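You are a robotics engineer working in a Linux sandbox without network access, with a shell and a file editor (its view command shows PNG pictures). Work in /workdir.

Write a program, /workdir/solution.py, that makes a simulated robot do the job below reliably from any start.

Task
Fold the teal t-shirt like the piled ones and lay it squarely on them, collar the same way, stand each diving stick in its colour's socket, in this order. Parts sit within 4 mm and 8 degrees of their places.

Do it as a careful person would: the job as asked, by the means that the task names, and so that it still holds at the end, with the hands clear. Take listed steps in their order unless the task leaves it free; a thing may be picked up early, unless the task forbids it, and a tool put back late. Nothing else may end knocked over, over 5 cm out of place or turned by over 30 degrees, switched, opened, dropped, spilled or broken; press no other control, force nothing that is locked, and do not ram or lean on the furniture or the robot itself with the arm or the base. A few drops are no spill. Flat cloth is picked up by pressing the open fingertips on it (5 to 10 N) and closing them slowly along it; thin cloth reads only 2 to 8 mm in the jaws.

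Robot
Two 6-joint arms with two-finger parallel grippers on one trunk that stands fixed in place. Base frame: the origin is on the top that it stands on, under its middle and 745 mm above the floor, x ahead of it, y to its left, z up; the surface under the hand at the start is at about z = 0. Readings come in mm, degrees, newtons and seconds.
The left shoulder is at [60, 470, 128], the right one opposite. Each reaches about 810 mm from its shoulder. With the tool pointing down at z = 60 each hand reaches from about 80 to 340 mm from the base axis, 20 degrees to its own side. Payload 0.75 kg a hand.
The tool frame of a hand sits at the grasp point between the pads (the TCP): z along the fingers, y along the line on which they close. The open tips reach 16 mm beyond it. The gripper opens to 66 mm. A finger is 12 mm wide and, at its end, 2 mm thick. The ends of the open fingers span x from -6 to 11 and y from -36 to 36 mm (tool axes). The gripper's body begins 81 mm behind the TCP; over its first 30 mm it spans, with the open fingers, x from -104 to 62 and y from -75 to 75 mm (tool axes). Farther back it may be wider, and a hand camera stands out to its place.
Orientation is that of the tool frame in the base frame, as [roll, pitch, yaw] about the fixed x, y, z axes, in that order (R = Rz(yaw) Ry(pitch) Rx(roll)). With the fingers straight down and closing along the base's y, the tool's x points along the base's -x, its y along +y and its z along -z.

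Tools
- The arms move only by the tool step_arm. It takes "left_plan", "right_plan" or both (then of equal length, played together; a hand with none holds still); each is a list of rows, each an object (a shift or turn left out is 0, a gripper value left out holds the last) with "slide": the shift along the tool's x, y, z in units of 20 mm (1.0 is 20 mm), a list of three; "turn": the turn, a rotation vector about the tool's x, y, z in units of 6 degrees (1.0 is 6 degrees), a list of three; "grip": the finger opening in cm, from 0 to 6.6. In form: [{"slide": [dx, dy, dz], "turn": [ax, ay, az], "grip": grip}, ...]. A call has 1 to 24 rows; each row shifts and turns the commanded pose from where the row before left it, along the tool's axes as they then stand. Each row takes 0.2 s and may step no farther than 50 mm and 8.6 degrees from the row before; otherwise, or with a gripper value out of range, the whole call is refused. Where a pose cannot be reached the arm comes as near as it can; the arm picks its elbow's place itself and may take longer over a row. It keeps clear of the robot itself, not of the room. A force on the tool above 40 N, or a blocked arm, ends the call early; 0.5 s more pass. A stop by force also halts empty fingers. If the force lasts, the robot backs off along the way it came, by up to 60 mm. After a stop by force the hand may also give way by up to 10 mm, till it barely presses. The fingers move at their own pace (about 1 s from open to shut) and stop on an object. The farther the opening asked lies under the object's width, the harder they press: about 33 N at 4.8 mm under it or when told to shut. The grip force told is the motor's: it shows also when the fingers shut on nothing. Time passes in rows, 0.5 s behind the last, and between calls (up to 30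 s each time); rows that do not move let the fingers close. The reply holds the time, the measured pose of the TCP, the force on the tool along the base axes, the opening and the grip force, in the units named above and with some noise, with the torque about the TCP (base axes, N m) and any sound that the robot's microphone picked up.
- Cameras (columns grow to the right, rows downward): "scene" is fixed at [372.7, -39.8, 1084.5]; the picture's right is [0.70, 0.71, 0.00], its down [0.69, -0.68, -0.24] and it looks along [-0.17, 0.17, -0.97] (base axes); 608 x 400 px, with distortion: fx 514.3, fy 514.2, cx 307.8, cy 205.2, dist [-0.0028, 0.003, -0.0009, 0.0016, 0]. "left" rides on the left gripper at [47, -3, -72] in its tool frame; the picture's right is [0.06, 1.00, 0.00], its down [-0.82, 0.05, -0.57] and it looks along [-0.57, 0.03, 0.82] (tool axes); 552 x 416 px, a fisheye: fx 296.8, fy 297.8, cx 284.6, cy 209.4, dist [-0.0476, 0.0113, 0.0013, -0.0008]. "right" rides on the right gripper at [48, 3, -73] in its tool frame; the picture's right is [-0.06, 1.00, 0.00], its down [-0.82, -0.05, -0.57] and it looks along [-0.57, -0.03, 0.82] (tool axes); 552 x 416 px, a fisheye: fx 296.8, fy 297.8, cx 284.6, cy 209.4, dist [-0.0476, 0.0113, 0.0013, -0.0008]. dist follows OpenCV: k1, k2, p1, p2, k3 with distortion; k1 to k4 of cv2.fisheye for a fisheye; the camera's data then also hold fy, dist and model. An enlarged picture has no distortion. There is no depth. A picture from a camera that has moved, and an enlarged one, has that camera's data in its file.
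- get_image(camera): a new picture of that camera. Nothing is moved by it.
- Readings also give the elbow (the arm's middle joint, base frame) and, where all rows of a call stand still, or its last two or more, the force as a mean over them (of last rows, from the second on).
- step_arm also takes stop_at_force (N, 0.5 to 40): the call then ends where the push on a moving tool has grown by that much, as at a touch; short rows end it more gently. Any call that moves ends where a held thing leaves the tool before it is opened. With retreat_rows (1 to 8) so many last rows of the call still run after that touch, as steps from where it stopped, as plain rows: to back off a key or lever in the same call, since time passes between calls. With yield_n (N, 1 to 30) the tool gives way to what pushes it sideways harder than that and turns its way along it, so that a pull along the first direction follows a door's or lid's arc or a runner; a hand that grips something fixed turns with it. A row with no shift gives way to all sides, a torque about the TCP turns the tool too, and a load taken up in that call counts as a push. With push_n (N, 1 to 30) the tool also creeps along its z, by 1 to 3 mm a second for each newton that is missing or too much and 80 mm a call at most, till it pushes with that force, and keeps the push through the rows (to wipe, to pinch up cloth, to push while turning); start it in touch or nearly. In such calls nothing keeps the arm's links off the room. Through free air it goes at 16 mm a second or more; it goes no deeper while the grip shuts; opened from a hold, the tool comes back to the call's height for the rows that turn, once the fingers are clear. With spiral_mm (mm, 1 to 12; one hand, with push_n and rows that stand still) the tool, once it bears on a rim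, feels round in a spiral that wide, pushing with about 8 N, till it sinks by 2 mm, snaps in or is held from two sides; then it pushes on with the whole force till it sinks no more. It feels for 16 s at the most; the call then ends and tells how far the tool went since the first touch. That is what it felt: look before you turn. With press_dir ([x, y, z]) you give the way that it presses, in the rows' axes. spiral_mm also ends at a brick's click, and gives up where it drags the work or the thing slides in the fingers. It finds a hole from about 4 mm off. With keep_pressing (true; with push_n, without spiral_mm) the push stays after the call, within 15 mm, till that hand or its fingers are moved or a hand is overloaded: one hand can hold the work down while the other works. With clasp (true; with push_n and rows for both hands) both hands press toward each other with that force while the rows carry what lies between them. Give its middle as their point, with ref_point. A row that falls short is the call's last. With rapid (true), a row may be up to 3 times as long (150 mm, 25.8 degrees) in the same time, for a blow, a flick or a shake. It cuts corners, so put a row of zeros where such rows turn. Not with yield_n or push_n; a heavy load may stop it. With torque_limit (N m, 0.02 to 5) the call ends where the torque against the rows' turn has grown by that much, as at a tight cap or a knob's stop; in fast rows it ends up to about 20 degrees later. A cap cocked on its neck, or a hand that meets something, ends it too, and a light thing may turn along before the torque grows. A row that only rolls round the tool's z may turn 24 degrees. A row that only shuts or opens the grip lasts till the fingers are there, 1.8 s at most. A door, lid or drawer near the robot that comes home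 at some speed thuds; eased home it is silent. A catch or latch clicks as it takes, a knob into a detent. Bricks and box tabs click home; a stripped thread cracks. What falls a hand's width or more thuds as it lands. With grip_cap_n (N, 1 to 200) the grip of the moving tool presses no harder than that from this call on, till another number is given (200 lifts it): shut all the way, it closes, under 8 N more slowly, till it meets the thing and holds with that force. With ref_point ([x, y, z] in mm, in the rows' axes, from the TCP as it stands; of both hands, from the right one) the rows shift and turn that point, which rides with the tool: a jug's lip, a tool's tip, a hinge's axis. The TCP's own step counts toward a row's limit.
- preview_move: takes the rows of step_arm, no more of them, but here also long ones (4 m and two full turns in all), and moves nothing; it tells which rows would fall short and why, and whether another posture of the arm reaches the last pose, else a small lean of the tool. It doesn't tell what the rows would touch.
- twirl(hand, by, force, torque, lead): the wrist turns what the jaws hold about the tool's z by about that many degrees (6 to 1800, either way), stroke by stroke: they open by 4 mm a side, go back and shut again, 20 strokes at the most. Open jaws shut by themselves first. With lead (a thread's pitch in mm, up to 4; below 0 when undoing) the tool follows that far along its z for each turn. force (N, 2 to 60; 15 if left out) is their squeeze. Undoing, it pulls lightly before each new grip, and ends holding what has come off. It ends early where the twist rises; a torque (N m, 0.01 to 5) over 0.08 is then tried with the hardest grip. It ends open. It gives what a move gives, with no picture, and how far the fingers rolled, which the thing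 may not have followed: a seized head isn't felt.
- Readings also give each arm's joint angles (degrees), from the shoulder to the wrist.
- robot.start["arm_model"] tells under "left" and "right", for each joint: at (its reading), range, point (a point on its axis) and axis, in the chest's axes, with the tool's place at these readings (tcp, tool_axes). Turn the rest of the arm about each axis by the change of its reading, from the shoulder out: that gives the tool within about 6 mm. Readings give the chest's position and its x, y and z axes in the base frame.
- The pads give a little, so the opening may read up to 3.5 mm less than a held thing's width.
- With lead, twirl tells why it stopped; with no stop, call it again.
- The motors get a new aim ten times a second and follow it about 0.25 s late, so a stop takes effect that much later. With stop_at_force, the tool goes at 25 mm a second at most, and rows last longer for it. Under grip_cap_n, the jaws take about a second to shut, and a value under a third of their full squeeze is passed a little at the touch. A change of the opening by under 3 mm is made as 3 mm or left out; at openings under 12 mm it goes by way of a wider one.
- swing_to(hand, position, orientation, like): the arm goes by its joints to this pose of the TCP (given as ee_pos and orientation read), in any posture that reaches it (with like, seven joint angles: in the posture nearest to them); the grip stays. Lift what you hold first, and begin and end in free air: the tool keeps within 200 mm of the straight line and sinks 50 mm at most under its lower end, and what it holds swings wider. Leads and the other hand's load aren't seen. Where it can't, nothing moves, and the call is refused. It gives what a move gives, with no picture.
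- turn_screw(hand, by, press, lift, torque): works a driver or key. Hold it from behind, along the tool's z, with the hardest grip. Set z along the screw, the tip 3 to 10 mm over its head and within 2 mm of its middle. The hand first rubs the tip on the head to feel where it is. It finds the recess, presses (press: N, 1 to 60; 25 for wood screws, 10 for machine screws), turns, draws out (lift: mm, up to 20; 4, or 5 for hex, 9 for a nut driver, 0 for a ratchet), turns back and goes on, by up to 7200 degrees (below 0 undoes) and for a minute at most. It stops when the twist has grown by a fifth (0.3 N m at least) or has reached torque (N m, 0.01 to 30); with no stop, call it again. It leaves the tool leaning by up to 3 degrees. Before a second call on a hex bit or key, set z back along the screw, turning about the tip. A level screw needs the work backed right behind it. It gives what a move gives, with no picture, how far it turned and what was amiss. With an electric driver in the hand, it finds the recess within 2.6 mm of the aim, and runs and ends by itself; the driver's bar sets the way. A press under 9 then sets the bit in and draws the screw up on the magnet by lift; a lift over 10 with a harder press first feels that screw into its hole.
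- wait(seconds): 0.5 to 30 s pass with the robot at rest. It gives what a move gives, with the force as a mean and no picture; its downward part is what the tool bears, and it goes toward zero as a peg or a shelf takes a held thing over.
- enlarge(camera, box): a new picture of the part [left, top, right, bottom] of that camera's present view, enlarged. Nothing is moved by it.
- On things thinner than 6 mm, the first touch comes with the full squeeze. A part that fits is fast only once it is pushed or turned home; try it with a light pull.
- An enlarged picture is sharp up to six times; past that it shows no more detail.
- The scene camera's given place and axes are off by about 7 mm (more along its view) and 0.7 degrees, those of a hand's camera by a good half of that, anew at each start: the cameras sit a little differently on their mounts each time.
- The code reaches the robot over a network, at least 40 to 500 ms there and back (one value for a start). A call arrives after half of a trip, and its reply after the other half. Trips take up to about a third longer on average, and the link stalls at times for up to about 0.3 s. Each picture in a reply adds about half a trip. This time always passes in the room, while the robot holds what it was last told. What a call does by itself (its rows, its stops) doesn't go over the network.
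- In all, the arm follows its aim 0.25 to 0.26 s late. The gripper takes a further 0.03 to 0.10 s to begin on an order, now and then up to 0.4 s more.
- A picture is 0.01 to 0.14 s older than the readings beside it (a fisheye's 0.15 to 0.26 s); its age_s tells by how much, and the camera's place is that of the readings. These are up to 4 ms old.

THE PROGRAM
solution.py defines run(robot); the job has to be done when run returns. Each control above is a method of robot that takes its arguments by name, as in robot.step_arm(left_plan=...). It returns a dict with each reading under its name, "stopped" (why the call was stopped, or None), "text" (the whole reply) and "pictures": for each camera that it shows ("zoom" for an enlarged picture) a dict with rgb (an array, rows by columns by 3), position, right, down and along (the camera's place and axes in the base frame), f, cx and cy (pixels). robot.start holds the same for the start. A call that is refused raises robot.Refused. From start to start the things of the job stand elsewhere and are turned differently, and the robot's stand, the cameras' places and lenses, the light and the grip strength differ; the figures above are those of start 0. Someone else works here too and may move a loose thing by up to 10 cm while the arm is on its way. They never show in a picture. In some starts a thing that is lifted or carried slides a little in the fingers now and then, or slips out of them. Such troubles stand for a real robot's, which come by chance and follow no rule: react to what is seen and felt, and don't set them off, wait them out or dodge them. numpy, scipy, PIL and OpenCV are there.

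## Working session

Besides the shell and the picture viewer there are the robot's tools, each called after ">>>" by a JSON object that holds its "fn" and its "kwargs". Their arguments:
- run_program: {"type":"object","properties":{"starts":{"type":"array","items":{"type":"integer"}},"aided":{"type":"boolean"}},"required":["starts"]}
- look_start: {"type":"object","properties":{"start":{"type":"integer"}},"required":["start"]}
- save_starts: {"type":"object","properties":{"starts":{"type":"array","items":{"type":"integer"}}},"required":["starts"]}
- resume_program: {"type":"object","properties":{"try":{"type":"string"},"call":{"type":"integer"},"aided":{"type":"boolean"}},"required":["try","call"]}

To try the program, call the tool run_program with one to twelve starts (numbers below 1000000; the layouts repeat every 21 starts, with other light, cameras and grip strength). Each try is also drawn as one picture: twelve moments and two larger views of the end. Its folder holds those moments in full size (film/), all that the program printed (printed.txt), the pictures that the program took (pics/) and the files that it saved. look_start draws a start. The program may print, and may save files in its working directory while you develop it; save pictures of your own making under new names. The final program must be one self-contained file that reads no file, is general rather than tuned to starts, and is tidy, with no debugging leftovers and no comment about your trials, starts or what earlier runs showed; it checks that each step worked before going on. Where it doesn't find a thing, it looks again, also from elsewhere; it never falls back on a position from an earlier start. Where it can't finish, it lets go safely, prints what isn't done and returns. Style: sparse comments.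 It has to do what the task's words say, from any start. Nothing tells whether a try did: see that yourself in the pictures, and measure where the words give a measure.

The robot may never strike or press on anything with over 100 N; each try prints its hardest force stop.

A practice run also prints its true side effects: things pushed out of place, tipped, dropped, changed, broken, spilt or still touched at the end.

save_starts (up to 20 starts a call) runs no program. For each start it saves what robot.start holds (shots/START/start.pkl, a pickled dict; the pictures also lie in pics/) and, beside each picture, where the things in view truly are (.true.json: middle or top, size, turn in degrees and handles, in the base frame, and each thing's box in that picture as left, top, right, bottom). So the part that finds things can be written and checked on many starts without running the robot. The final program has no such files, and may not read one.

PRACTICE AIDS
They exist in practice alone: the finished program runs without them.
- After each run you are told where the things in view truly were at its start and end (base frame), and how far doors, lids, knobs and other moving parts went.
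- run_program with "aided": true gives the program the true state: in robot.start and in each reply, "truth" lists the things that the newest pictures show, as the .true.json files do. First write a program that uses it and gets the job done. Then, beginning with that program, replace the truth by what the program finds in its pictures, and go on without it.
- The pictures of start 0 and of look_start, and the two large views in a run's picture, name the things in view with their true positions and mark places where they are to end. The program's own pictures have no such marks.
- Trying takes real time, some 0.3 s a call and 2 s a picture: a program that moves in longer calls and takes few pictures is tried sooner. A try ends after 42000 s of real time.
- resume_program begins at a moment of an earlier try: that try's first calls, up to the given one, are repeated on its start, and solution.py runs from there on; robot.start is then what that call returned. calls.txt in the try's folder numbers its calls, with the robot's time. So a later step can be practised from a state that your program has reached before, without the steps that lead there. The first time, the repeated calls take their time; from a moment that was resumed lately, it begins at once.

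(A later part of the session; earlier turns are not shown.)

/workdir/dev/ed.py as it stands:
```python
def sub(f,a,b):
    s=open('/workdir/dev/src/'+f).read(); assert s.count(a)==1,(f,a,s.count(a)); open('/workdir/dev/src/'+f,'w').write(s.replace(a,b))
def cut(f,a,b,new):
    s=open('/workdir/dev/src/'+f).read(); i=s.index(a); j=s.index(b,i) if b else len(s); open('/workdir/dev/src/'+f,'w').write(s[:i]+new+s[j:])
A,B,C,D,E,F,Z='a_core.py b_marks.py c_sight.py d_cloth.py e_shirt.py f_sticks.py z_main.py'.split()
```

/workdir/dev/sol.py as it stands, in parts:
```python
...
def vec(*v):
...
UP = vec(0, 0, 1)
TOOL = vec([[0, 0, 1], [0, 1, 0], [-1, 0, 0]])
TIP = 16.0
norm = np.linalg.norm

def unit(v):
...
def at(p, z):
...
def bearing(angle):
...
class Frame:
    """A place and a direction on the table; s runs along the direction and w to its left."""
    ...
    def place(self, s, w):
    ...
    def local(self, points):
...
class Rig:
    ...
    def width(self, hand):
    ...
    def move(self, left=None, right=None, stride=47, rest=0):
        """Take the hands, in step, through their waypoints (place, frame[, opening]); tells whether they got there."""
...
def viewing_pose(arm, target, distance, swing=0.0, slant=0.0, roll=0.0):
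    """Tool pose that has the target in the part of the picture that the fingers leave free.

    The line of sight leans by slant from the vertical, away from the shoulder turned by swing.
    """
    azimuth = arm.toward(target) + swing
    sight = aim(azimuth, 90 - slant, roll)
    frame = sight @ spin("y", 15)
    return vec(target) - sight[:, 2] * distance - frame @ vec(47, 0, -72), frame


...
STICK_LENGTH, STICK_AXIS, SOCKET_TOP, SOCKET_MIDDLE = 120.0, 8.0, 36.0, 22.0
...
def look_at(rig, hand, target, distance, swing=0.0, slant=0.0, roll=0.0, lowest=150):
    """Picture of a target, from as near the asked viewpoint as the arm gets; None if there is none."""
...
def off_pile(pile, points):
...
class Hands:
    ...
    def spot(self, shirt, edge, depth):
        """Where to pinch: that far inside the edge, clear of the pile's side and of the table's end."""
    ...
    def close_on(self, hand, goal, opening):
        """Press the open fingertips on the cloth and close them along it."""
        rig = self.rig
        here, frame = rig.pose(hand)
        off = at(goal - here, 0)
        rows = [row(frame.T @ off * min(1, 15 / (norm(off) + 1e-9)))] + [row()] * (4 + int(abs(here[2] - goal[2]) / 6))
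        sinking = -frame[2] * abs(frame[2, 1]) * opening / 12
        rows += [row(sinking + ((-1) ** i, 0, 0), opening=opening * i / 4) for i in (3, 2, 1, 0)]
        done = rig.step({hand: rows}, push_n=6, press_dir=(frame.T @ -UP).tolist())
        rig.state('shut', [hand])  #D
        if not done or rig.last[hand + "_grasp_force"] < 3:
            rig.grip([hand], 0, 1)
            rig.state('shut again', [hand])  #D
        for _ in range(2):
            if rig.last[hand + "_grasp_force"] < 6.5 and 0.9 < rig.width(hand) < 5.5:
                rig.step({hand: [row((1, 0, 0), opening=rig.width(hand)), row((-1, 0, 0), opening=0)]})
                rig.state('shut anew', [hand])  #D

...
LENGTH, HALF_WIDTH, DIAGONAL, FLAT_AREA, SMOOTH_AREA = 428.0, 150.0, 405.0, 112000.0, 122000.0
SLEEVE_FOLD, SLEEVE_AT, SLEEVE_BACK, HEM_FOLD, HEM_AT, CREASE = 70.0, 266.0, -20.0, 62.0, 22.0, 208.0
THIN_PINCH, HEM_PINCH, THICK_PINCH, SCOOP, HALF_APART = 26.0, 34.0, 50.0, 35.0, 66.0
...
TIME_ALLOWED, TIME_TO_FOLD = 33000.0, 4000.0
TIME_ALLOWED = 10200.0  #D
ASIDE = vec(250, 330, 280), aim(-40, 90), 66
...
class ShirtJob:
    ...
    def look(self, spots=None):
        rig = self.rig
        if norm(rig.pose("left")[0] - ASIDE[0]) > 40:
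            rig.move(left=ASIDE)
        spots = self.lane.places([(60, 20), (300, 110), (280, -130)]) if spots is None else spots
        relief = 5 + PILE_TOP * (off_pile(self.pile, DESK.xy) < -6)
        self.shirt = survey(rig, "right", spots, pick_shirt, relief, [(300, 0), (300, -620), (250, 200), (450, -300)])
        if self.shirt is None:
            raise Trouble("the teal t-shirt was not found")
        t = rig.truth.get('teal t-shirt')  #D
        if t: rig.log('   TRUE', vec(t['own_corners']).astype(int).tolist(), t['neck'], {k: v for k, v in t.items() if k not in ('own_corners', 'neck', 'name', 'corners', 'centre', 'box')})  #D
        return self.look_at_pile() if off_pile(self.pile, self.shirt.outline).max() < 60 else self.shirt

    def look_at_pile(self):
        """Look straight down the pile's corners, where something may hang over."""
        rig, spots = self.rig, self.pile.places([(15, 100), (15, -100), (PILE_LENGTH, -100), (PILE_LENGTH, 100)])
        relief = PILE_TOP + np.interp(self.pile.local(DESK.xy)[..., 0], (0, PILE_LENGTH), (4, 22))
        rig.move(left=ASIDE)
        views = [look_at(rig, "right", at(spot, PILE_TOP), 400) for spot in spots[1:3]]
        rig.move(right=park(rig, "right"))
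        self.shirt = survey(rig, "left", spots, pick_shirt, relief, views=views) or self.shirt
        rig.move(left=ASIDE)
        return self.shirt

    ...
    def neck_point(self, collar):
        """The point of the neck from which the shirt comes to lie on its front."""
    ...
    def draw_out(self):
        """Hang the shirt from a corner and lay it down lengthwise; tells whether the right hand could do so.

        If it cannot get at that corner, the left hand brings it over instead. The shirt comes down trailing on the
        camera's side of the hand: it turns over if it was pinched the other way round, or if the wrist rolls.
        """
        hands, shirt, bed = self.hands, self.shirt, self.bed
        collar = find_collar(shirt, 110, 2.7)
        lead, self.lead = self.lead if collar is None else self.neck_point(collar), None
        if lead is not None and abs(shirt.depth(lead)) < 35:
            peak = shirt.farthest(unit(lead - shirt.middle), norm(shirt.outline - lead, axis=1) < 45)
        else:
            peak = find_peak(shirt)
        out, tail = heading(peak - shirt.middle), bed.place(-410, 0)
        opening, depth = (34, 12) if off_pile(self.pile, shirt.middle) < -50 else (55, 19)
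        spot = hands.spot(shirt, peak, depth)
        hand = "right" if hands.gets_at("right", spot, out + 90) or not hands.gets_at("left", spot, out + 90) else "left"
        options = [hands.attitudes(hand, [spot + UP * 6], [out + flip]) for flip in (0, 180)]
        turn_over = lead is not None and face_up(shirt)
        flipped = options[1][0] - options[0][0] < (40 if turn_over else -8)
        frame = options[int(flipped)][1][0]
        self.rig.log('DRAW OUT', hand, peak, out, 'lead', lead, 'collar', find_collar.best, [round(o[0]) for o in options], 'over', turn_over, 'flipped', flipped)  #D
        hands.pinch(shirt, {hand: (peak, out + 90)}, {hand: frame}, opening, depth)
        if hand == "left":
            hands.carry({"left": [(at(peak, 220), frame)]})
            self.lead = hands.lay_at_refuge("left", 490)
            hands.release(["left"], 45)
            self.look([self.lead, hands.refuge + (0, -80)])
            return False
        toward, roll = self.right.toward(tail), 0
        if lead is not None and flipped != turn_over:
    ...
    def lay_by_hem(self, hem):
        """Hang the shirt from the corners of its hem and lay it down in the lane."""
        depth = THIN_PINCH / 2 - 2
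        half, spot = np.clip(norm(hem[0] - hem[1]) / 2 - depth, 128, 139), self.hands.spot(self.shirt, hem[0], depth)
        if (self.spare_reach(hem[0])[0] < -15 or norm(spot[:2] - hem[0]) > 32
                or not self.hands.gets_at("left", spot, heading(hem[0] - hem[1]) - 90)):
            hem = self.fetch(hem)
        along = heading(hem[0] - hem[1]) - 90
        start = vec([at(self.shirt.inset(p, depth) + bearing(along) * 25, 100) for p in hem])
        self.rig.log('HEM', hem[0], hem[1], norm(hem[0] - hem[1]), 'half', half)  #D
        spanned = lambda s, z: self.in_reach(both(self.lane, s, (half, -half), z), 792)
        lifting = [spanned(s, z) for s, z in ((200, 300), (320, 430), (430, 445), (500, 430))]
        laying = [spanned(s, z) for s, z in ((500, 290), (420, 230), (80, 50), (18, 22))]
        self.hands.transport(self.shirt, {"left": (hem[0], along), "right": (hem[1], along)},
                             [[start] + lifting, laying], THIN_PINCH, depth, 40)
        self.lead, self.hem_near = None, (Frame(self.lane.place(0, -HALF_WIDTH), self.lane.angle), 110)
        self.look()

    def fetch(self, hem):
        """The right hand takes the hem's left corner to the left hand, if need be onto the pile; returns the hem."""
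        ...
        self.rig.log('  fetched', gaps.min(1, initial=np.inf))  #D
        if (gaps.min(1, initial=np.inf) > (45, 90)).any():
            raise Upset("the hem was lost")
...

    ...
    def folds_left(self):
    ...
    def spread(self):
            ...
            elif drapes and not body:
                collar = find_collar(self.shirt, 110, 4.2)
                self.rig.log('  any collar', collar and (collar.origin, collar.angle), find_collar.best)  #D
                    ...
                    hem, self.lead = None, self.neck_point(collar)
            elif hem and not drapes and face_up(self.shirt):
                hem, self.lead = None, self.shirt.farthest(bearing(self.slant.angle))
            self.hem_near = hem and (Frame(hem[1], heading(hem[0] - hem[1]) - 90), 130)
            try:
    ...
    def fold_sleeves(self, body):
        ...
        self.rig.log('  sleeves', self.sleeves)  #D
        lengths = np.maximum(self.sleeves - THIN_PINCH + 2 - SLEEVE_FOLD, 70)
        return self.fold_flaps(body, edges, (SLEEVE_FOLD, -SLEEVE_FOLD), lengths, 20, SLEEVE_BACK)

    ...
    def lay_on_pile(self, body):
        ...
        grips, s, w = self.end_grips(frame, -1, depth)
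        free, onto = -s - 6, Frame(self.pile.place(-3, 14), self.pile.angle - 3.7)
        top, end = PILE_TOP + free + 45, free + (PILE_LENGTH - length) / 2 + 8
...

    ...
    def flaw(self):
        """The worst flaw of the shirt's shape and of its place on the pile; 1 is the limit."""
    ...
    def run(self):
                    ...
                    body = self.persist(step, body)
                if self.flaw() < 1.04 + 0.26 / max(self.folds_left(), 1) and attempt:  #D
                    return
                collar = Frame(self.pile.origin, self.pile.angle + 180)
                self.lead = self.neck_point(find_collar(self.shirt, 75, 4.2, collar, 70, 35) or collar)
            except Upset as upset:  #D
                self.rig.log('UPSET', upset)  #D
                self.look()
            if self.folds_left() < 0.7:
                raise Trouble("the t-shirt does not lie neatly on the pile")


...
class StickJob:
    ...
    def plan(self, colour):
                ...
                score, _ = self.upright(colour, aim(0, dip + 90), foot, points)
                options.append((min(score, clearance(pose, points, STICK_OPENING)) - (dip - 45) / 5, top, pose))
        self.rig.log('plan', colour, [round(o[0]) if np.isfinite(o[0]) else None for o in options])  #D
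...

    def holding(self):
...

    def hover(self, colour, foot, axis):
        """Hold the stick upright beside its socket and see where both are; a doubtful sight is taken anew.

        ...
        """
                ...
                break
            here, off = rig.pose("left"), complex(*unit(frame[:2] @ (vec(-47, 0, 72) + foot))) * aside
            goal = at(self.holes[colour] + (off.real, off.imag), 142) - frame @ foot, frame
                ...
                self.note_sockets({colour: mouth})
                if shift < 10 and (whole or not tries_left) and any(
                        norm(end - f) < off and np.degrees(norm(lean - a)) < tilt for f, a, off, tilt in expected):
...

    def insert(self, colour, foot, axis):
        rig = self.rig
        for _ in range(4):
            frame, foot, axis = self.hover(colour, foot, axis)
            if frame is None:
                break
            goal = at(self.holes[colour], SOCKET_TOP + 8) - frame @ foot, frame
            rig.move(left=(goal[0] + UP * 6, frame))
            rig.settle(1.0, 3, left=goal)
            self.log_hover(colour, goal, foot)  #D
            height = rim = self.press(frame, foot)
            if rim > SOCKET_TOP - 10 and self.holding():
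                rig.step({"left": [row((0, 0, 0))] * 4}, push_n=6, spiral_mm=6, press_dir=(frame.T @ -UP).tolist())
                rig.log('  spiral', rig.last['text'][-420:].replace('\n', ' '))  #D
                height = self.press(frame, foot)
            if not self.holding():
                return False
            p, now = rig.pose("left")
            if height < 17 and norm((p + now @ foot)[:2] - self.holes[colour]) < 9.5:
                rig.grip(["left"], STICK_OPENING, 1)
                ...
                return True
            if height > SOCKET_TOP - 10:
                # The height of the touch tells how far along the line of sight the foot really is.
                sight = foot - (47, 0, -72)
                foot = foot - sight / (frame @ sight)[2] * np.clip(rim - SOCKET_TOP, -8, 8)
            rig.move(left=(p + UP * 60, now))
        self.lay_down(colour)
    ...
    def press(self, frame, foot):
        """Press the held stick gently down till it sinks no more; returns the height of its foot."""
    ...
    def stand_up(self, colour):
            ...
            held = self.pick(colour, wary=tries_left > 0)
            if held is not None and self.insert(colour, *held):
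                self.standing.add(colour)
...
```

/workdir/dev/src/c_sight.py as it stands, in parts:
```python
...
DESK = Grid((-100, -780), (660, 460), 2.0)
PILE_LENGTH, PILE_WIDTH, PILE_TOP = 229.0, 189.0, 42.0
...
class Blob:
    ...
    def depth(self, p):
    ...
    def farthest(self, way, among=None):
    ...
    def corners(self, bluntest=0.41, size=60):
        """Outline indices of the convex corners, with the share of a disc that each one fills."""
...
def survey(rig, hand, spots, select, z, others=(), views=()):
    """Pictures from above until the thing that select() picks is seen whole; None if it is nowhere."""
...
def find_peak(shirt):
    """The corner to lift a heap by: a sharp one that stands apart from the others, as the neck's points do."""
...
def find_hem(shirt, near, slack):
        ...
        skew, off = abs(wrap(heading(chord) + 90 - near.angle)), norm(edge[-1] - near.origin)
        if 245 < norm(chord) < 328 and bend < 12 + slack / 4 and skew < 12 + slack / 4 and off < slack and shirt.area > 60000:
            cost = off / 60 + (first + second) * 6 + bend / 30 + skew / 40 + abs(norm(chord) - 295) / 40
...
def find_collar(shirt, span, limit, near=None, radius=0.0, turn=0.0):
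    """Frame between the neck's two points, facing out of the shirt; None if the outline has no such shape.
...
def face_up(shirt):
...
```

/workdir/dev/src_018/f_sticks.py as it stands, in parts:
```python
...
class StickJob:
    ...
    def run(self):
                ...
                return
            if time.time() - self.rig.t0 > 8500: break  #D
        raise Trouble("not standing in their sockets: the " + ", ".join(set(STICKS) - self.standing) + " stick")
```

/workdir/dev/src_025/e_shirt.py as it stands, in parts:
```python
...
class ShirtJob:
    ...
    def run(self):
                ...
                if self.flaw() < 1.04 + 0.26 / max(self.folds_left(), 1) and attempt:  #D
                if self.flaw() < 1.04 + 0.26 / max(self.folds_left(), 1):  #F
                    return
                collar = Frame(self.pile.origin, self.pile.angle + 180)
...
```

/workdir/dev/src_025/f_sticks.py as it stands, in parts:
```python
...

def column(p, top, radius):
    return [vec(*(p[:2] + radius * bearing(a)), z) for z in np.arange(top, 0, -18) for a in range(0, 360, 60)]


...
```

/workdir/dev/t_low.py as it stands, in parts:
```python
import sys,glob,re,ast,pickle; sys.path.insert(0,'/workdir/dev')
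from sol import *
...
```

```bash
cd /workdir/dev; cat > /tmp/e2.py <<'EOF'
import sys; sys.path.insert(0,'/workdir/dev')
from ed import *
sub(E,"70.0, 266.0, -20.0, 62.0, 22.0, 208.0","65.0, 266.0, -24.0, 58.0, 22.0, 208.0")
sub(E,"lengths = np.maximum(self.sleeves - THIN_PINCH + 2 - SLEEVE_FOLD, 70)","lengths = np.clip(self.sleeves - THIN_PINCH + 2 - SLEEVE_FOLD, 70, 134)")
sub(E,"Frame(self.pile.place(-3, 14), self.pile.angle - 3.7)","Frame(self.pile.place(-3, 12.5), self.pile.angle - 3.7)")
sub(C,"if 245 < norm(chord) < 328 and bend < 12 + slack / 4 and skew < 12 + slack / 4 and off < slack and shirt.area > 60000:",
      "if 205 < norm(chord) < 328 and bend < 45 and skew < 14 + slack / 4 and off < slack and shirt.area > 55000:")
sub(E,"np.clip(norm(hem[0] - hem[1]) / 2 - depth, 128, 139), self.hands.spot(self.shirt, hem[0], depth)",
      "norm(hem[0] - hem[1]) / 2, self.hands.spot(self.shirt, hem[0], depth)\n        half = np.clip(half - depth, min(half + 5, 128), 139)")
sub(E,"""            elif hem and not drapes and face_up(self.shirt):
                hem, self.lead = None, self.shirt.farthest(bearing(self.slant.angle))
""","")
sub(E,"collar = find_collar(self.shirt, 110, 4.2)","collar = find_collar(self.shirt, 110, 3.3)")
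sub(E,"> (45, 90)).any()","> (45, 140)).any()")
sub(E,"return self.look_at_pile() if off_pile(self.pile, self.shirt.outline).max() < 60 else self.shirt",
      "return self.look_at_pile() if off_pile(self.pile, self.shirt.middle) < 15 else self.shirt")
sub(E,"""        relief = PILE_TOP + np.interp(self.pile.local(DESK.xy)[..., 0], (0, PILE_LENGTH), (4, 22))
""","""        relief = PILE_TOP + np.interp(self.pile.local(DESK.xy)[..., 0], (0, PILE_LENGTH), (4, 22))
        relief *= np.interp(off_pile(self.pile, DESK.xy), (40, 70), (1, 0.1))
""")
sub(E,"""        self.shirt = survey(rig, "left", spots, pick_shirt, relief, views=views) or self.shirt
""","""        views += [look_at(rig, "left", at(spot, PILE_TOP + 4), 400) for spot in spots]
        self.shirt = survey(rig, "left", [], pick_shirt, relief, views=views) or self.shirt
""")
sub(E,"""        collar = find_collar(shirt, 110, 2.7)
        lead, self.lead = self.lead if collar is None else self.neck_point(collar), None
        if lead is not None and abs(shirt.depth(lead)) < 35:
            peak = shirt.farthest(unit(lead - shirt.middle), norm(shirt.outline - lead, axis=1) < 45)
        else:
            peak = find_peak(shirt)
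""","""        piled, usual = off_pile(self.pile, shirt.middle) < -50, Frame(self.pile.origin, self.pile.angle + 180)
        collar = (find_collar(shirt, 75, 4.2, usual, 70, 35) or usual) if piled else find_collar(shirt, 110, 2.7)
        lead, self.lead = self.lead if collar is None else self.neck_point(collar), None
        if lead is not None and any(norm(shirt.outline[i] - lead) < 60 for i, _ in shirt.corners(0.45)):
            gaps = norm(shirt.outline - lead, axis=1)
            peak = shirt.farthest(unit(lead - shirt.middle), gaps < max(45, gaps.min() + 15))
        else:
            peak = find_peak(shirt)
""")
sub(E,"(34, 12) if off_pile(self.pile, shirt.middle) < -50 else (55, 19)","(34, 12) if piled else (55, 19)")
sub(E,"{hand: frame}, opening, depth)","{hand: frame}, opening, depth, 2.2)")
sub(E,"""                collar = Frame(self.pile.origin, self.pile.angle + 180)
                self.lead = self.neck_point(find_collar(self.shirt, 75, 4.2, collar, 70, 35) or collar)
""","")
sub(E,"""                if self.flaw() < 1.04 + 0.26 / max(self.folds_left(), 1) and attempt:  #D
                if self.flaw() < 1.04 + 0.26 / max(self.folds_left(), 1):  #F
""","""                if self.flaw() < 1.04 + 0.26 / max(self.folds_left(), 1):
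""")
sub(D,"""if not done or rig.last[hand + "_grasp_force"] < 3:""","""if not done or rig.last[hand + "_grasp_force"] < (3 if rig.width(hand) < 5.5 else 6.5):""")
# sticks
sub(F,"(dip - 45) / 5, top, pose","(dip - 45) / 2.5, top, pose")
sub(F,"def hover(self, colour, foot, axis):","def hover(self, colour, foot, axis, fresh):")
sub(F,"(whole or not tries_left) and any(","(whole or fresh and not tries_left) and any(")
sub(F,"""    def insert(self, colour, foot, axis):
        rig = self.rig
        for _ in range(4):
            frame, foot, axis = self.hover(colour, foot, axis)
            if frame is None:
                break
            goal = at(self.holes[colour], SOCKET_TOP + 8) - frame @ foot, frame
""","""    def insert(self, colour, foot, axis, nudges):
        \"\"\"Each try aims off by a nudge along the camera's line of sight, where the foot's place is least sure.\"\"\"
        rig = self.rig
        for nudge in nudges:
            frame, foot, axis = self.hover(colour, foot, axis, nudge == nudges[0])
            if frame is None:
                break
            away, dip = unit((frame @ (foot - CAMERA))[:2]), np.degrees(np.arcsin(-frame[2, 2]))
            goal = at(self.holes[colour] + away * (nudge + 0.09 * (43 - dip)), SOCKET_TOP + 8) - frame @ foot, frame
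""")
sub(F,"""            height = rim = self.press(frame, foot)
            if rim > SOCKET_TOP - 10 and self.holding():""","""            height = self.press(frame, foot)
            if height > SOCKET_TOP - 10 and self.holding():""")
cut(F,"            if height > SOCKET_TOP - 10:\n                # The height","            rig.move(left=(p + UP * 60, now))","")
sub(F,"norm((p + now @ foot)[:2] - self.holes[colour]) < 9.5","norm((p + now @ foot)[:2] - self.holes[colour]) < 10.5")
sub(F,"self.insert(colour, *held):","self.insert(colour, *held, (0, -2) if tries_left == 1 else (0, 2.5)):")
sub(F,"(vec(-47, 0, 72) + foot)","(foot - CAMERA)")
sub(A,"TIP = 16.0\n","TIP, CAMERA = 16.0, vec(47, 0, -72)\n")
sub(A,"frame @ vec(47, 0, -72), frame","frame @ CAMERA, frame")
EOF
python /tmp/e2.py; python build.py; cat t_low.py; python t_low.py 024 025 | tail -30
```

```text
import sys,glob,re,ast,pickle; sys.path.insert(0,'/workdir/dev')
from sol import *
R=[]
for run in sys.argv[1:]:
  for d in sorted(glob.glob(f'/workdir/runs/{run}_start*')):
    L=open(d+'/log.txt').read().splitlines(); n=0
    for i,l in enumerate(L):
        if '] plan ' in l: n=0; col=l.split('plan')[1].split()[0]
        if '] lifted' in l: w=float(re.search(r' w([\d.]+)',l)[1])
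        if 'in hand' in l: ih=ast.literal_eval(re.search(r'hand (\[.*?\])',l)[1])
        m=re.search(r'^\[(\d+).*low off (\[.*?\]) TRUE (\[.*?\]) (\S+) tilt (\S+) cam (\[.*?\])',l)
        if m:
            n+=1
            if n>1: continue
            off,t,cam=(vec(ast.literal_eval(m[k])) for k in (2,3,6)); cam=unit(cam); fr=pickle.load(open(f'{d}/v{int(m[1]):03d}.pkl','rb'))[3][1]
            h=[float(x.split('pressed')[1].split()[0]) for x in L[i+1:i+4] if 'pressed' in x]; sp=any('spiral' in x for x in L[i+1:i+6])
            e=t-off[:2]; R.append((np.degrees(np.arcsin(-fr[2,2])),e@cam,e@left_of(cam),float(m[4])-off[2],w,sp,t@cam,t@left_of(cam),int(d.split('start')[1]),ih[2]))
R=vec(R); np.set_printoptions(suppress=True,precision=1,linewidth=150)
for lo,hi in ((0,20),(20,30),(30,40),(40,60)):
    r=R[(R[:,0]>=lo)&(R[:,0]<hi)]
    if len(r): print(lo,hi,len(r),'mean',r.mean(0)[:8],'sd',r.std(0)[1:4])
print('missed'); print(R[R[:,5]>0])
print(np.polyfit(R[:,3],R[:,1],1),np.corrcoef(R[:,[1,3,4,9]].T)*100)
for k in np.unique(R[:,8]): print(int(k),R[R[:,8]==k][:,1:4].mean(0),R[R[:,8]==k][:,1:4].std(0),end=' | ')
0 20 10 mean [15.5  2.7  0.   5.  17.7  0.6  2.7  0.7] sd [1.8 0.7 1.9]
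20 30 17 mean [24.6  1.1 -0.7  3.8 17.7  0.4  1.  -0.1] sd [1.7 1.1 1.4]
30 40 23 mean [35.6  0.8 -0.2  3.4 17.6  0.   0.9 -0.5] sd [1.3 1.2 1.9]
40 60 49 mean [45.7 -0.4 -0.2  2.5 17.6  0.  -0.5  0. ] sd [1.3 0.9 1.6]
missed
[[ 21.6   1.6  -2.1   1.9  17.6   1.    2.4  -1.8 212.    2.2]
 [ 25.8   0.2  -0.2   3.7  17.8   1.    0.6   0.8 213.   -1.1]
 [ 15.1   0.8   0.7   5.7  17.8   1.    1.2   1.6 213.   -3.8]
 [ 15.6   2.8   0.4   9.2  17.8   1.    2.8   0.  213.   -6. ]
 [ 15.3   1.6  -0.7   5.9  17.8   1.    1.4   0.4 213.   -4. ]
 [ 24.8  -1.1  -1.5   4.2  17.8   1.   -1.7  -1.  213.   -2.6]
 [ 25.   -1.3   0.1   3.2  17.8   1.   -0.5   0.9 213.   -2.3]
 [ 24.6   0.5  -0.9   5.1  17.8   1.    0.5  -0.9 213.   -3.7]
 [ 24.4  -1.   -0.2   3.6  17.8   1.   -1.1   0.1 213.   -3.5]
 [ 16.3   0.5   0.2   5.   17.8   1.    1.4   1.7 213.   -4.9]
 [ 17.2   1.    0.6   4.3  17.8   1.    1.4  -0.4 213.   -2.9]
 [ 27.5   2.6  -0.8   5.7  17.7   1.    3.   -1.  222.   -0.3]
 [ 16.2   6.3  -0.7   5.8  17.8   1.    6.6  -1.2 243.   -4.9]]
[ 0.3 -0.6] [[100.   33.1  -8.1 -30.1]
 [ 33.1 100.   -1.3 -69.6]
 [ -8.1  -1.3 100.   -6.6]
 [-30.1 -69.6  -6.6 100. ]]
211 [-0.1 -1.   3.1] [2.1 0.4 1. ] | 212 [ 1.  -0.7  2.5] [1.6 1.3 1.8] | 213 [ 0.  -0.2  4.7] [1.5 0.7 1.5] | 214 [1.2 0.1 3.4] [2.2 0.7 1.9] | 217 [ 0.6 -0.   4.2] [1.5 0.8 1.1] | 219 [ 0.8 -1.   1.2] [0.9 0.5 1.3] | 220 [ 1.4 -0.3  4.1] [1.2 0.5 1. ] | 221 [-0.4  0.8  1.4] [0.7 1.4 0.6] | 222 [-0.3 -1.1  3.5] [1.5 0.8 1.3] | 224 [0.8 0.2 2. ] [2.1 0.6 0.7] | 227 [0.6 0.2 2.7] [0.4 0.8 0.8] | 230 [1.3 0.6 0.8] [0.6 1.2 1.1] | 241 [ 0.4 -0.7  3.6] [2.  0.9 1.4] | 243 [ 0.  -0.9  3.9] [3.1 0.4 0.9] | 246 [-0.3  0.   4.7] [1.7 1.  2.2] | 
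```

```bash
cd /workdir/dev; cat > /tmp/e3.py <<'EOF'
import sys; sys.path.insert(0,'/workdir/dev')
from ed import *
sub(E,"TIME_ALLOWED = 10200.0  #D","TIME_ALLOWED = 9300.0  #D")
sub(E,"""                if self.flaw() < 1.04 + 0.26 / max(self.folds_left(), 1):
""","""                if self.flaw() < 1.1:  #D
                if self.flaw() < 1.04 + 0.26 / max(self.folds_left(), 1):  #F
""")
sub(E,"""            if self.folds_left() < 0.7:
""","""            if self.folds_left() < 0.42:  #D
            if self.folds_left() < 0.7:  #F
""")
sub(F,"\n\ndef column(","TIME_LIMIT = 11200.0  #D\n\n\ndef column(") 
sub(Z,"> 8500: break","> 10300: break")
EOF
python /tmp/e3.py; sed -n 1,9p src/f_sticks.py; python build.py; cat fake3.py | head -70
```

```text
# ---------------------------------------------------------------- standing the sticks

GRIP_FROM_MIDDLE, STICK_OPENING, BORE, TIME_LIMIT = 42.0, 36.0, 10.6, 41000.0
TIME_LIMIT = 11200.0  #D


def column(p, top, radius):
"""fake3.py K.. : dry run of the whole job with a staged polygon for the cloth"""
import sys,os,inspect; sys.path.insert(0,'/workdir/dev')
import sol; from sol import *
from fake2 import Fake
def go(k):
    d=f'/tmp/fake_start{k}'; os.system(f'rm -rf {d}'); os.makedirs(d); os.chdir(d); f=Fake(k); f.start['truth']=[]
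    t=f.T['teal t-shirt']; c=vec(t['centre'][:2]); F=Frame(c,heading(vec(t['neck'][:2])-c))
    f.poly=F.places([(135,0),(60,80),(-60,100),(-120,60),(-120,-30),(-60,-80),(70,-70)]); f.cloth=lambda s:s.poly; f.folds=0
    sym=lambda h:h+[(s,-w) for s,w in h[::-1]]; neck=[(401,60),(410,49),(402,35),(395,20),(393,0.1)]
    def release(self,hands,opening,*a):
        st={x.function:x.frame for x in inspect.stack()}; job=st['run'].f_locals['shirt']
        if 'draw_out' in st: f.done=False; f.folds=0
        if 'draw_out' in st and hands==['left']: f.poly=Frame(job.rig.tips('left'),job.left.toward(job.rig.tips('left'))+180).places([(15,0),(-90,60),(-200,100),(-260,60),(-260,-30),(-200,-80),(-80,-50)])
        elif 'draw_out' in st: f.poly=job.bed.places([(15,0),(-200,65),(-410,75),(-440,-10),(-280,-55),(-275,-105),(-45,-50)])
        elif "lay_by_diagonal" in st: f.poly=job.slant.places([(-22,0),(425,0),(440,170),(360,220),(330,160),(95,259)])
        elif "fetch" in st: L=st["fetch"].f_locals; i=np.argmin(norm(f.poly-L["hem"][0],axis=1)); f.poly[i]=L["to"]+L["outward"]*12; f.poly[0]=f.poly[i]+unit(f.poly[0]-f.poly[i])*min(298,norm(f.poly[0]-f.poly[i]))
        elif 'lay_by_hem' in st: f.poly=Frame(job.lane.place(18,0),job.lane.angle).places(sym([(-18,150),(230,150),(221,192),(320,230),(357,150)]+neck))
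        elif 'fold_in' in st:
            f.folds+=1; hem=f.folds>=2; sl=f.folds>=4
            if f.folds%2==0: f.poly=Frame(job.lane.place(18,0),job.lane.angle).places(sym([(-18,72 if hem else 150)]+([(387,88)] if sl else [(230,150),(221,192),(320,230),(357,150)])+neck))
        elif 'draw_nearer' in st: L=st['draw_nearer'].f_locals; f.poly=L['moved'].places(L['body'].local(f.poly))
        elif 'fold_half' in st: b=st['fold_half'].f_locals['body']; f.poly=Frame(b.place(18,0),b.angle).places(sym([(190,88),(387,88)]+neck))
        elif 'lay_on_pile' in st: f.poly=job.pile.places([(414-s,w) for s,w in sym([(188,92),(387,88)]+neck)]); f.done=True; f.sun=job.pile.place(150,0)
        old(self,hands,opening,*a)
    Hands.release=release; sol.face_up=lambda s:getattr(f,'done',False); StickJob.still_there=lambda *a:True
    gi=f.get_image; f.get_image=lambda camera:{'pictures':gi(camera)['pictures']}
    if 'sticks' not in sys.argv: StickJob.run=lambda s:None
    else: ShirtJob.run=lambda s:None; f.cloth=None; ShirtJob.look=lambda s,x=None:type('B',(),{'views':[]})
    sol.run(f); print(k,'end',f.c['t'],getattr(f,'done',0),flush=True)
old=Hands.release
if __name__=='__main__':
    for k in [int(a) for a in sys.argv[1:] if a.isdigit()]: go(k)
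```

```bash
cd /workdir/dev; (timeout 280 python fake3.py 2 17 > /tmp/f1.txt 2>&1 &) ; timeout 280 python fake3.py 0 12 > /tmp/f2.txt 2>&1; sleep 5; cat /tmp/f1.txt /tmp/f2.txt; for k in 0 2 12 17; do grep -h "lane\|ATTEMPT\|RESULT\|UPSET\|TROUBLE\|DRAW\|Error\|HEM\|FOLD" /tmp/fake_start$k/log.txt | cut -c1-190 | head -16; echo; done
```

```text
  jump left [ 44.  43.  51. -49.  -7.  52.] [46. 42. 49.  9.  6. -7.]
  hands near -4 [ 119. -208.   24.] [ 143. -324.   20.]
  hands near 0 [ 119. -208.   17.] [ 143. -324.   20.]
  hands near 0 [ 119. -208.   17.] [ 143. -324.   20.]
  hands near 0 [ 119. -208.   17.] [ 143. -324.   20.]
  hands near 0 [ 119. -208.   17.] [ 143. -324.   20.]
  hands near -3 [ 119. -208.   17.] [ 143. -324.   14.]
  hands near -3 [ 119. -208.   17.] [ 143. -324.   14.]
  hands near -3 [ 119. -208.   17.] [ 143. -324.   14.]
  hands near -3 [ 119. -208.   17.] [ 143. -324.   14.]
2 end 431.5 True
17 end 361.8 True
  jump right [ 43. -20. 147.  -4.  10. -52.] [  47.  -11.  149.   59.   -3. -112.]
  jump right [  47.  -11.  149.   59.   -3. -112.] [ 43.  -1. 148.   2. -11. -58.]
  jump right [ 43.   4. 147.   1. -15. -57.] [  38.    1.  142.   88.    7. -144.]
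  jump right [  38.    1.  142.   88.    7. -144.] [ 34.  -0. 135.  43.  19. -98.]
  jump right [  69.   10.   68.  159.  -53. -166.] [ 69.  10.  68. -14.  58.   8.]
0 end 376.0 True
  hands near 2 [ 135. -231.   25.] [ 169. -343.   20.]
  hands near 3 [ 135. -231.   16.] [ 169. -343.   20.]
  hands near 3 [ 135. -231.   16.] [ 169. -343.   20.]
  hands near 3 [ 135. -231.   16.] [ 169. -343.   20.]
  hands near 3 [ 135. -231.   16.] [ 169. -343.   20.]
  hands near 0 [ 135. -231.   16.] [ 169. -343.   15.]
  hands near 0 [ 135. -231.   16.] [ 169. -343.   15.]
  hands near 0 [ 135. -231.   16.] [ 169. -343.   15.]
  hands near 0 [ 135. -231.   16.] [ 169. -343.   15.]
  jump right [ 29.  -6. 147.  25.   1.  92.] [ 32. -11. 150. -30.   3. 150.]
  jump right [ 29.  -6. 147.  25.   1.  92.] [ 33. -11. 148. -32.   4. 152.]
12 end 413.5 True
[47 t=63.0 r=26] lane [100.0, -160.0] 0.0 edge 562.0 [214, 161, 183, 68, 52, 57, 172, 87, 109, 75, 30, 35]
[47 t=63.0 r=27] ATTEMPT 0
[47 t=63.0 r=27] DRAW OUT right [368.5, -260.2] -93.6 lead None collar 4.5144553 [0, 0] over False flipped False
[84 t=124.0 r=30] HEM [129.3, -168.0] [309.2, -380.2] 278.2 half 128.1
[111 t=166.9 r=34] FOLD 1 at 22.9 140.0 line 59.3 free 67.7 to -8.4
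[121 t=181.4 r=35] FOLD -1 at 21.1 -138.0 line -56.7 free 68.3 to 11.6
[135 t=199.5 r=36] FOLD 1 at 270.6 189.7 line 65.0 free 111.7 to -60.2
[145 t=214.4 r=37] FOLD -1 at 268.9 -194.3 line -65.0 free 116.3 to 57.3
[234 t=364.6 r=48] RESULT size [219.6, 182.6] overhang far,left,near,right [-4.0, -1.0, -5.9, -4.1] angle 0.5 shape l,w,fill,collar,turn,sun,crease [42.8, 29.0, 31.3, 1.9, 6.3, 4.5, 0.0] pla

[43 t=59.2 r=25] lane [170.0, -350.0] 18.0 edge 562.0 [21, -9, -9, -12, -4, -11, 47, -24, 42, 37, 126, 63]
[43 t=59.2 r=25] ATTEMPT 0
[43 t=59.2 r=25] DRAW OUT right [360.2, -527.3] -84.1 lead None collar 4.3111296 [0, 0] over False flipped False
[111 t=161.3 r=29] HEM [156.8, -89.9] [225.4, -350.4] 269.4 half 128.5
[139 t=208.1 r=32] FOLD 1 at 23.4 138.9 line 58.3 free 67.6 to -9.4
[149 t=222.2 r=32] FOLD -1 at 21.7 -138.9 line -57.7 free 68.1 to 10.4
[165 t=241.4 r=33] FOLD 1 at 277.7 194.4 line 65.0 free 116.4 to -58.6
[175 t=257.1 r=34] FOLD -1 at 269.7 -193.0 line -65.0 free 115.0 to 57.9
[282 t=418.4 r=45] RESULT size [221.3, 188.6] overhang far,left,near,right [-4.1, 0.6, -4.5, -1.0] angle 1.0 shape l,w,fill,collar,turn,sun,crease [35.1, 1.6, 50.0, 25.3, 22.5, 1.1, 0.0] pla

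[45 t=60.9 r=28] lane [170.0, -320.0] 18.0 edge 560.0 [50, 19, -18, 12, 12, -13, 45, -22, 0, 44, 102, 63]
[45 t=60.9 r=28] ATTEMPT 0
[45 t=60.9 r=28] DRAW OUT right [302.9, -474.4] -87.9 lead None collar 4.3995867 [0, 0] over False flipped False
[100 t=146.6 r=32] HEM [160.5, -136.4] [220.4, -413.6] 283.6 half 128.1
[127 t=192.3 r=35] FOLD 1 at 12.9 98.7 line 57.9 free 27.8 to 9.9
[137 t=206.2 r=36] FOLD -1 at 25.3 -138.8 line -58.1 free 67.8 to 9.7
[151 t=223.7 r=37] FOLD 1 at 270.3 190.3 line 65.0 free 112.3 to -59.3
[161 t=239.0 r=37] FOLD -1 at 271.3 -193.3 line -65.0 free 115.3 to 54.0
[267 t=400.2 r=46] RESULT size [223.9, 188.6] overhang far,left,near,right [-3.2, 1.1, -2.4, -1.6] angle -1.0 shape l,w,fill,collar,turn,sun,crease [23.3, 1.7, 51.6, 6.6, 0.2, 1.4, 0.0] plac

[44 t=59.2 r=31] lane [100.0, -160.0] 0.0 edge 562.0 [213, 161, 183, 67, 52, 57, 172, 98, 148, 92, 30, 35]
[44 t=59.2 r=31] ATTEMPT 0
[44 t=59.2 r=32] DRAW OUT right [368.2, -175.2] -61.0 lead None collar 4.4369106 [0, 0] over False flipped False
[83 t=120.1 r=34] HEM [140.7, -156.7] [341.2, -352.4] 280.3 half 129.1
[110 t=162.4 r=37] FOLD 1 at 23.9 140.8 line 58.8 free 69.0 to -10.2
[120 t=176.9 r=38] FOLD -1 at 22.0 -139.2 line -57.2 free 69.0 to 11.8
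[134 t=195.2 r=38] FOLD 1 at 267.5 191.6 line 65.0 free 113.6 to -60.0
[144 t=210.1 r=39] FOLD -1 at 270.5 -193.2 line -65.0 free 115.2 to 59.0
[232 t=349.6 r=51] RESULT size [226.6, 181.3] overhang far,left,near,right [-2.4, -3.4, -0.3, -3.5] angle 0.5 shape l,w,fill,collar,turn,sun,crease [11.1, 35.1, 32.3, 11.6, 15.1, 1.7, 0.0] p
```

```bash
cd /workdir/dev; timeout 200 python fake3.py 0 sticks 2>&1 | grep -v jump | tail; grep -c pressed /tmp/fake_start0/log.txt; grep -h "Error\|TROUBLE\|\] plan" /tmp/fake_start0/log.txt | head; cp -r src src_026; python build.py
```

```text
EXC AttributeError("'ShirtJob' object has no attribute 'shirt'") [('run', 1892), ('__init__', 1099)]
Not done (diving sticks): not standing in their sockets: the red, green, pink, yellow, purple, blue stick
0 end 635.4 0
18
AttributeError: 'ShirtJob' object has no attribute 'shirt'
[46 t=64.8 r=23] plan green [19, 15, 6, -1, 2, 15, 6, -1]
[67 t=91.7 r=24] plan yellow [14, 15, 11, 7, 7]
[88 t=116.6 r=25] plan red [19, 15, 11, 7, 17, 14, 11, 7]
[109 t=143.7 r=26] plan pink [19, 15, 11, 0, -9, -18, -25, -29]
[130 t=171.6 r=27] plan blue [19, 15, 11, 7, 19, 15, 11, 7]
[151 t=198.3 r=28] plan purple [4, 14, 15, 11, 4]
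[165 t=213.2 r=29] plan purple [5, 14, 15, 11, 5]
[173 t=227.8 r=29] plan purple [4, 15, 15, 11, 4]
[187 t=242.7 r=30] plan purple [5, 14, 15, 11, 5]
```

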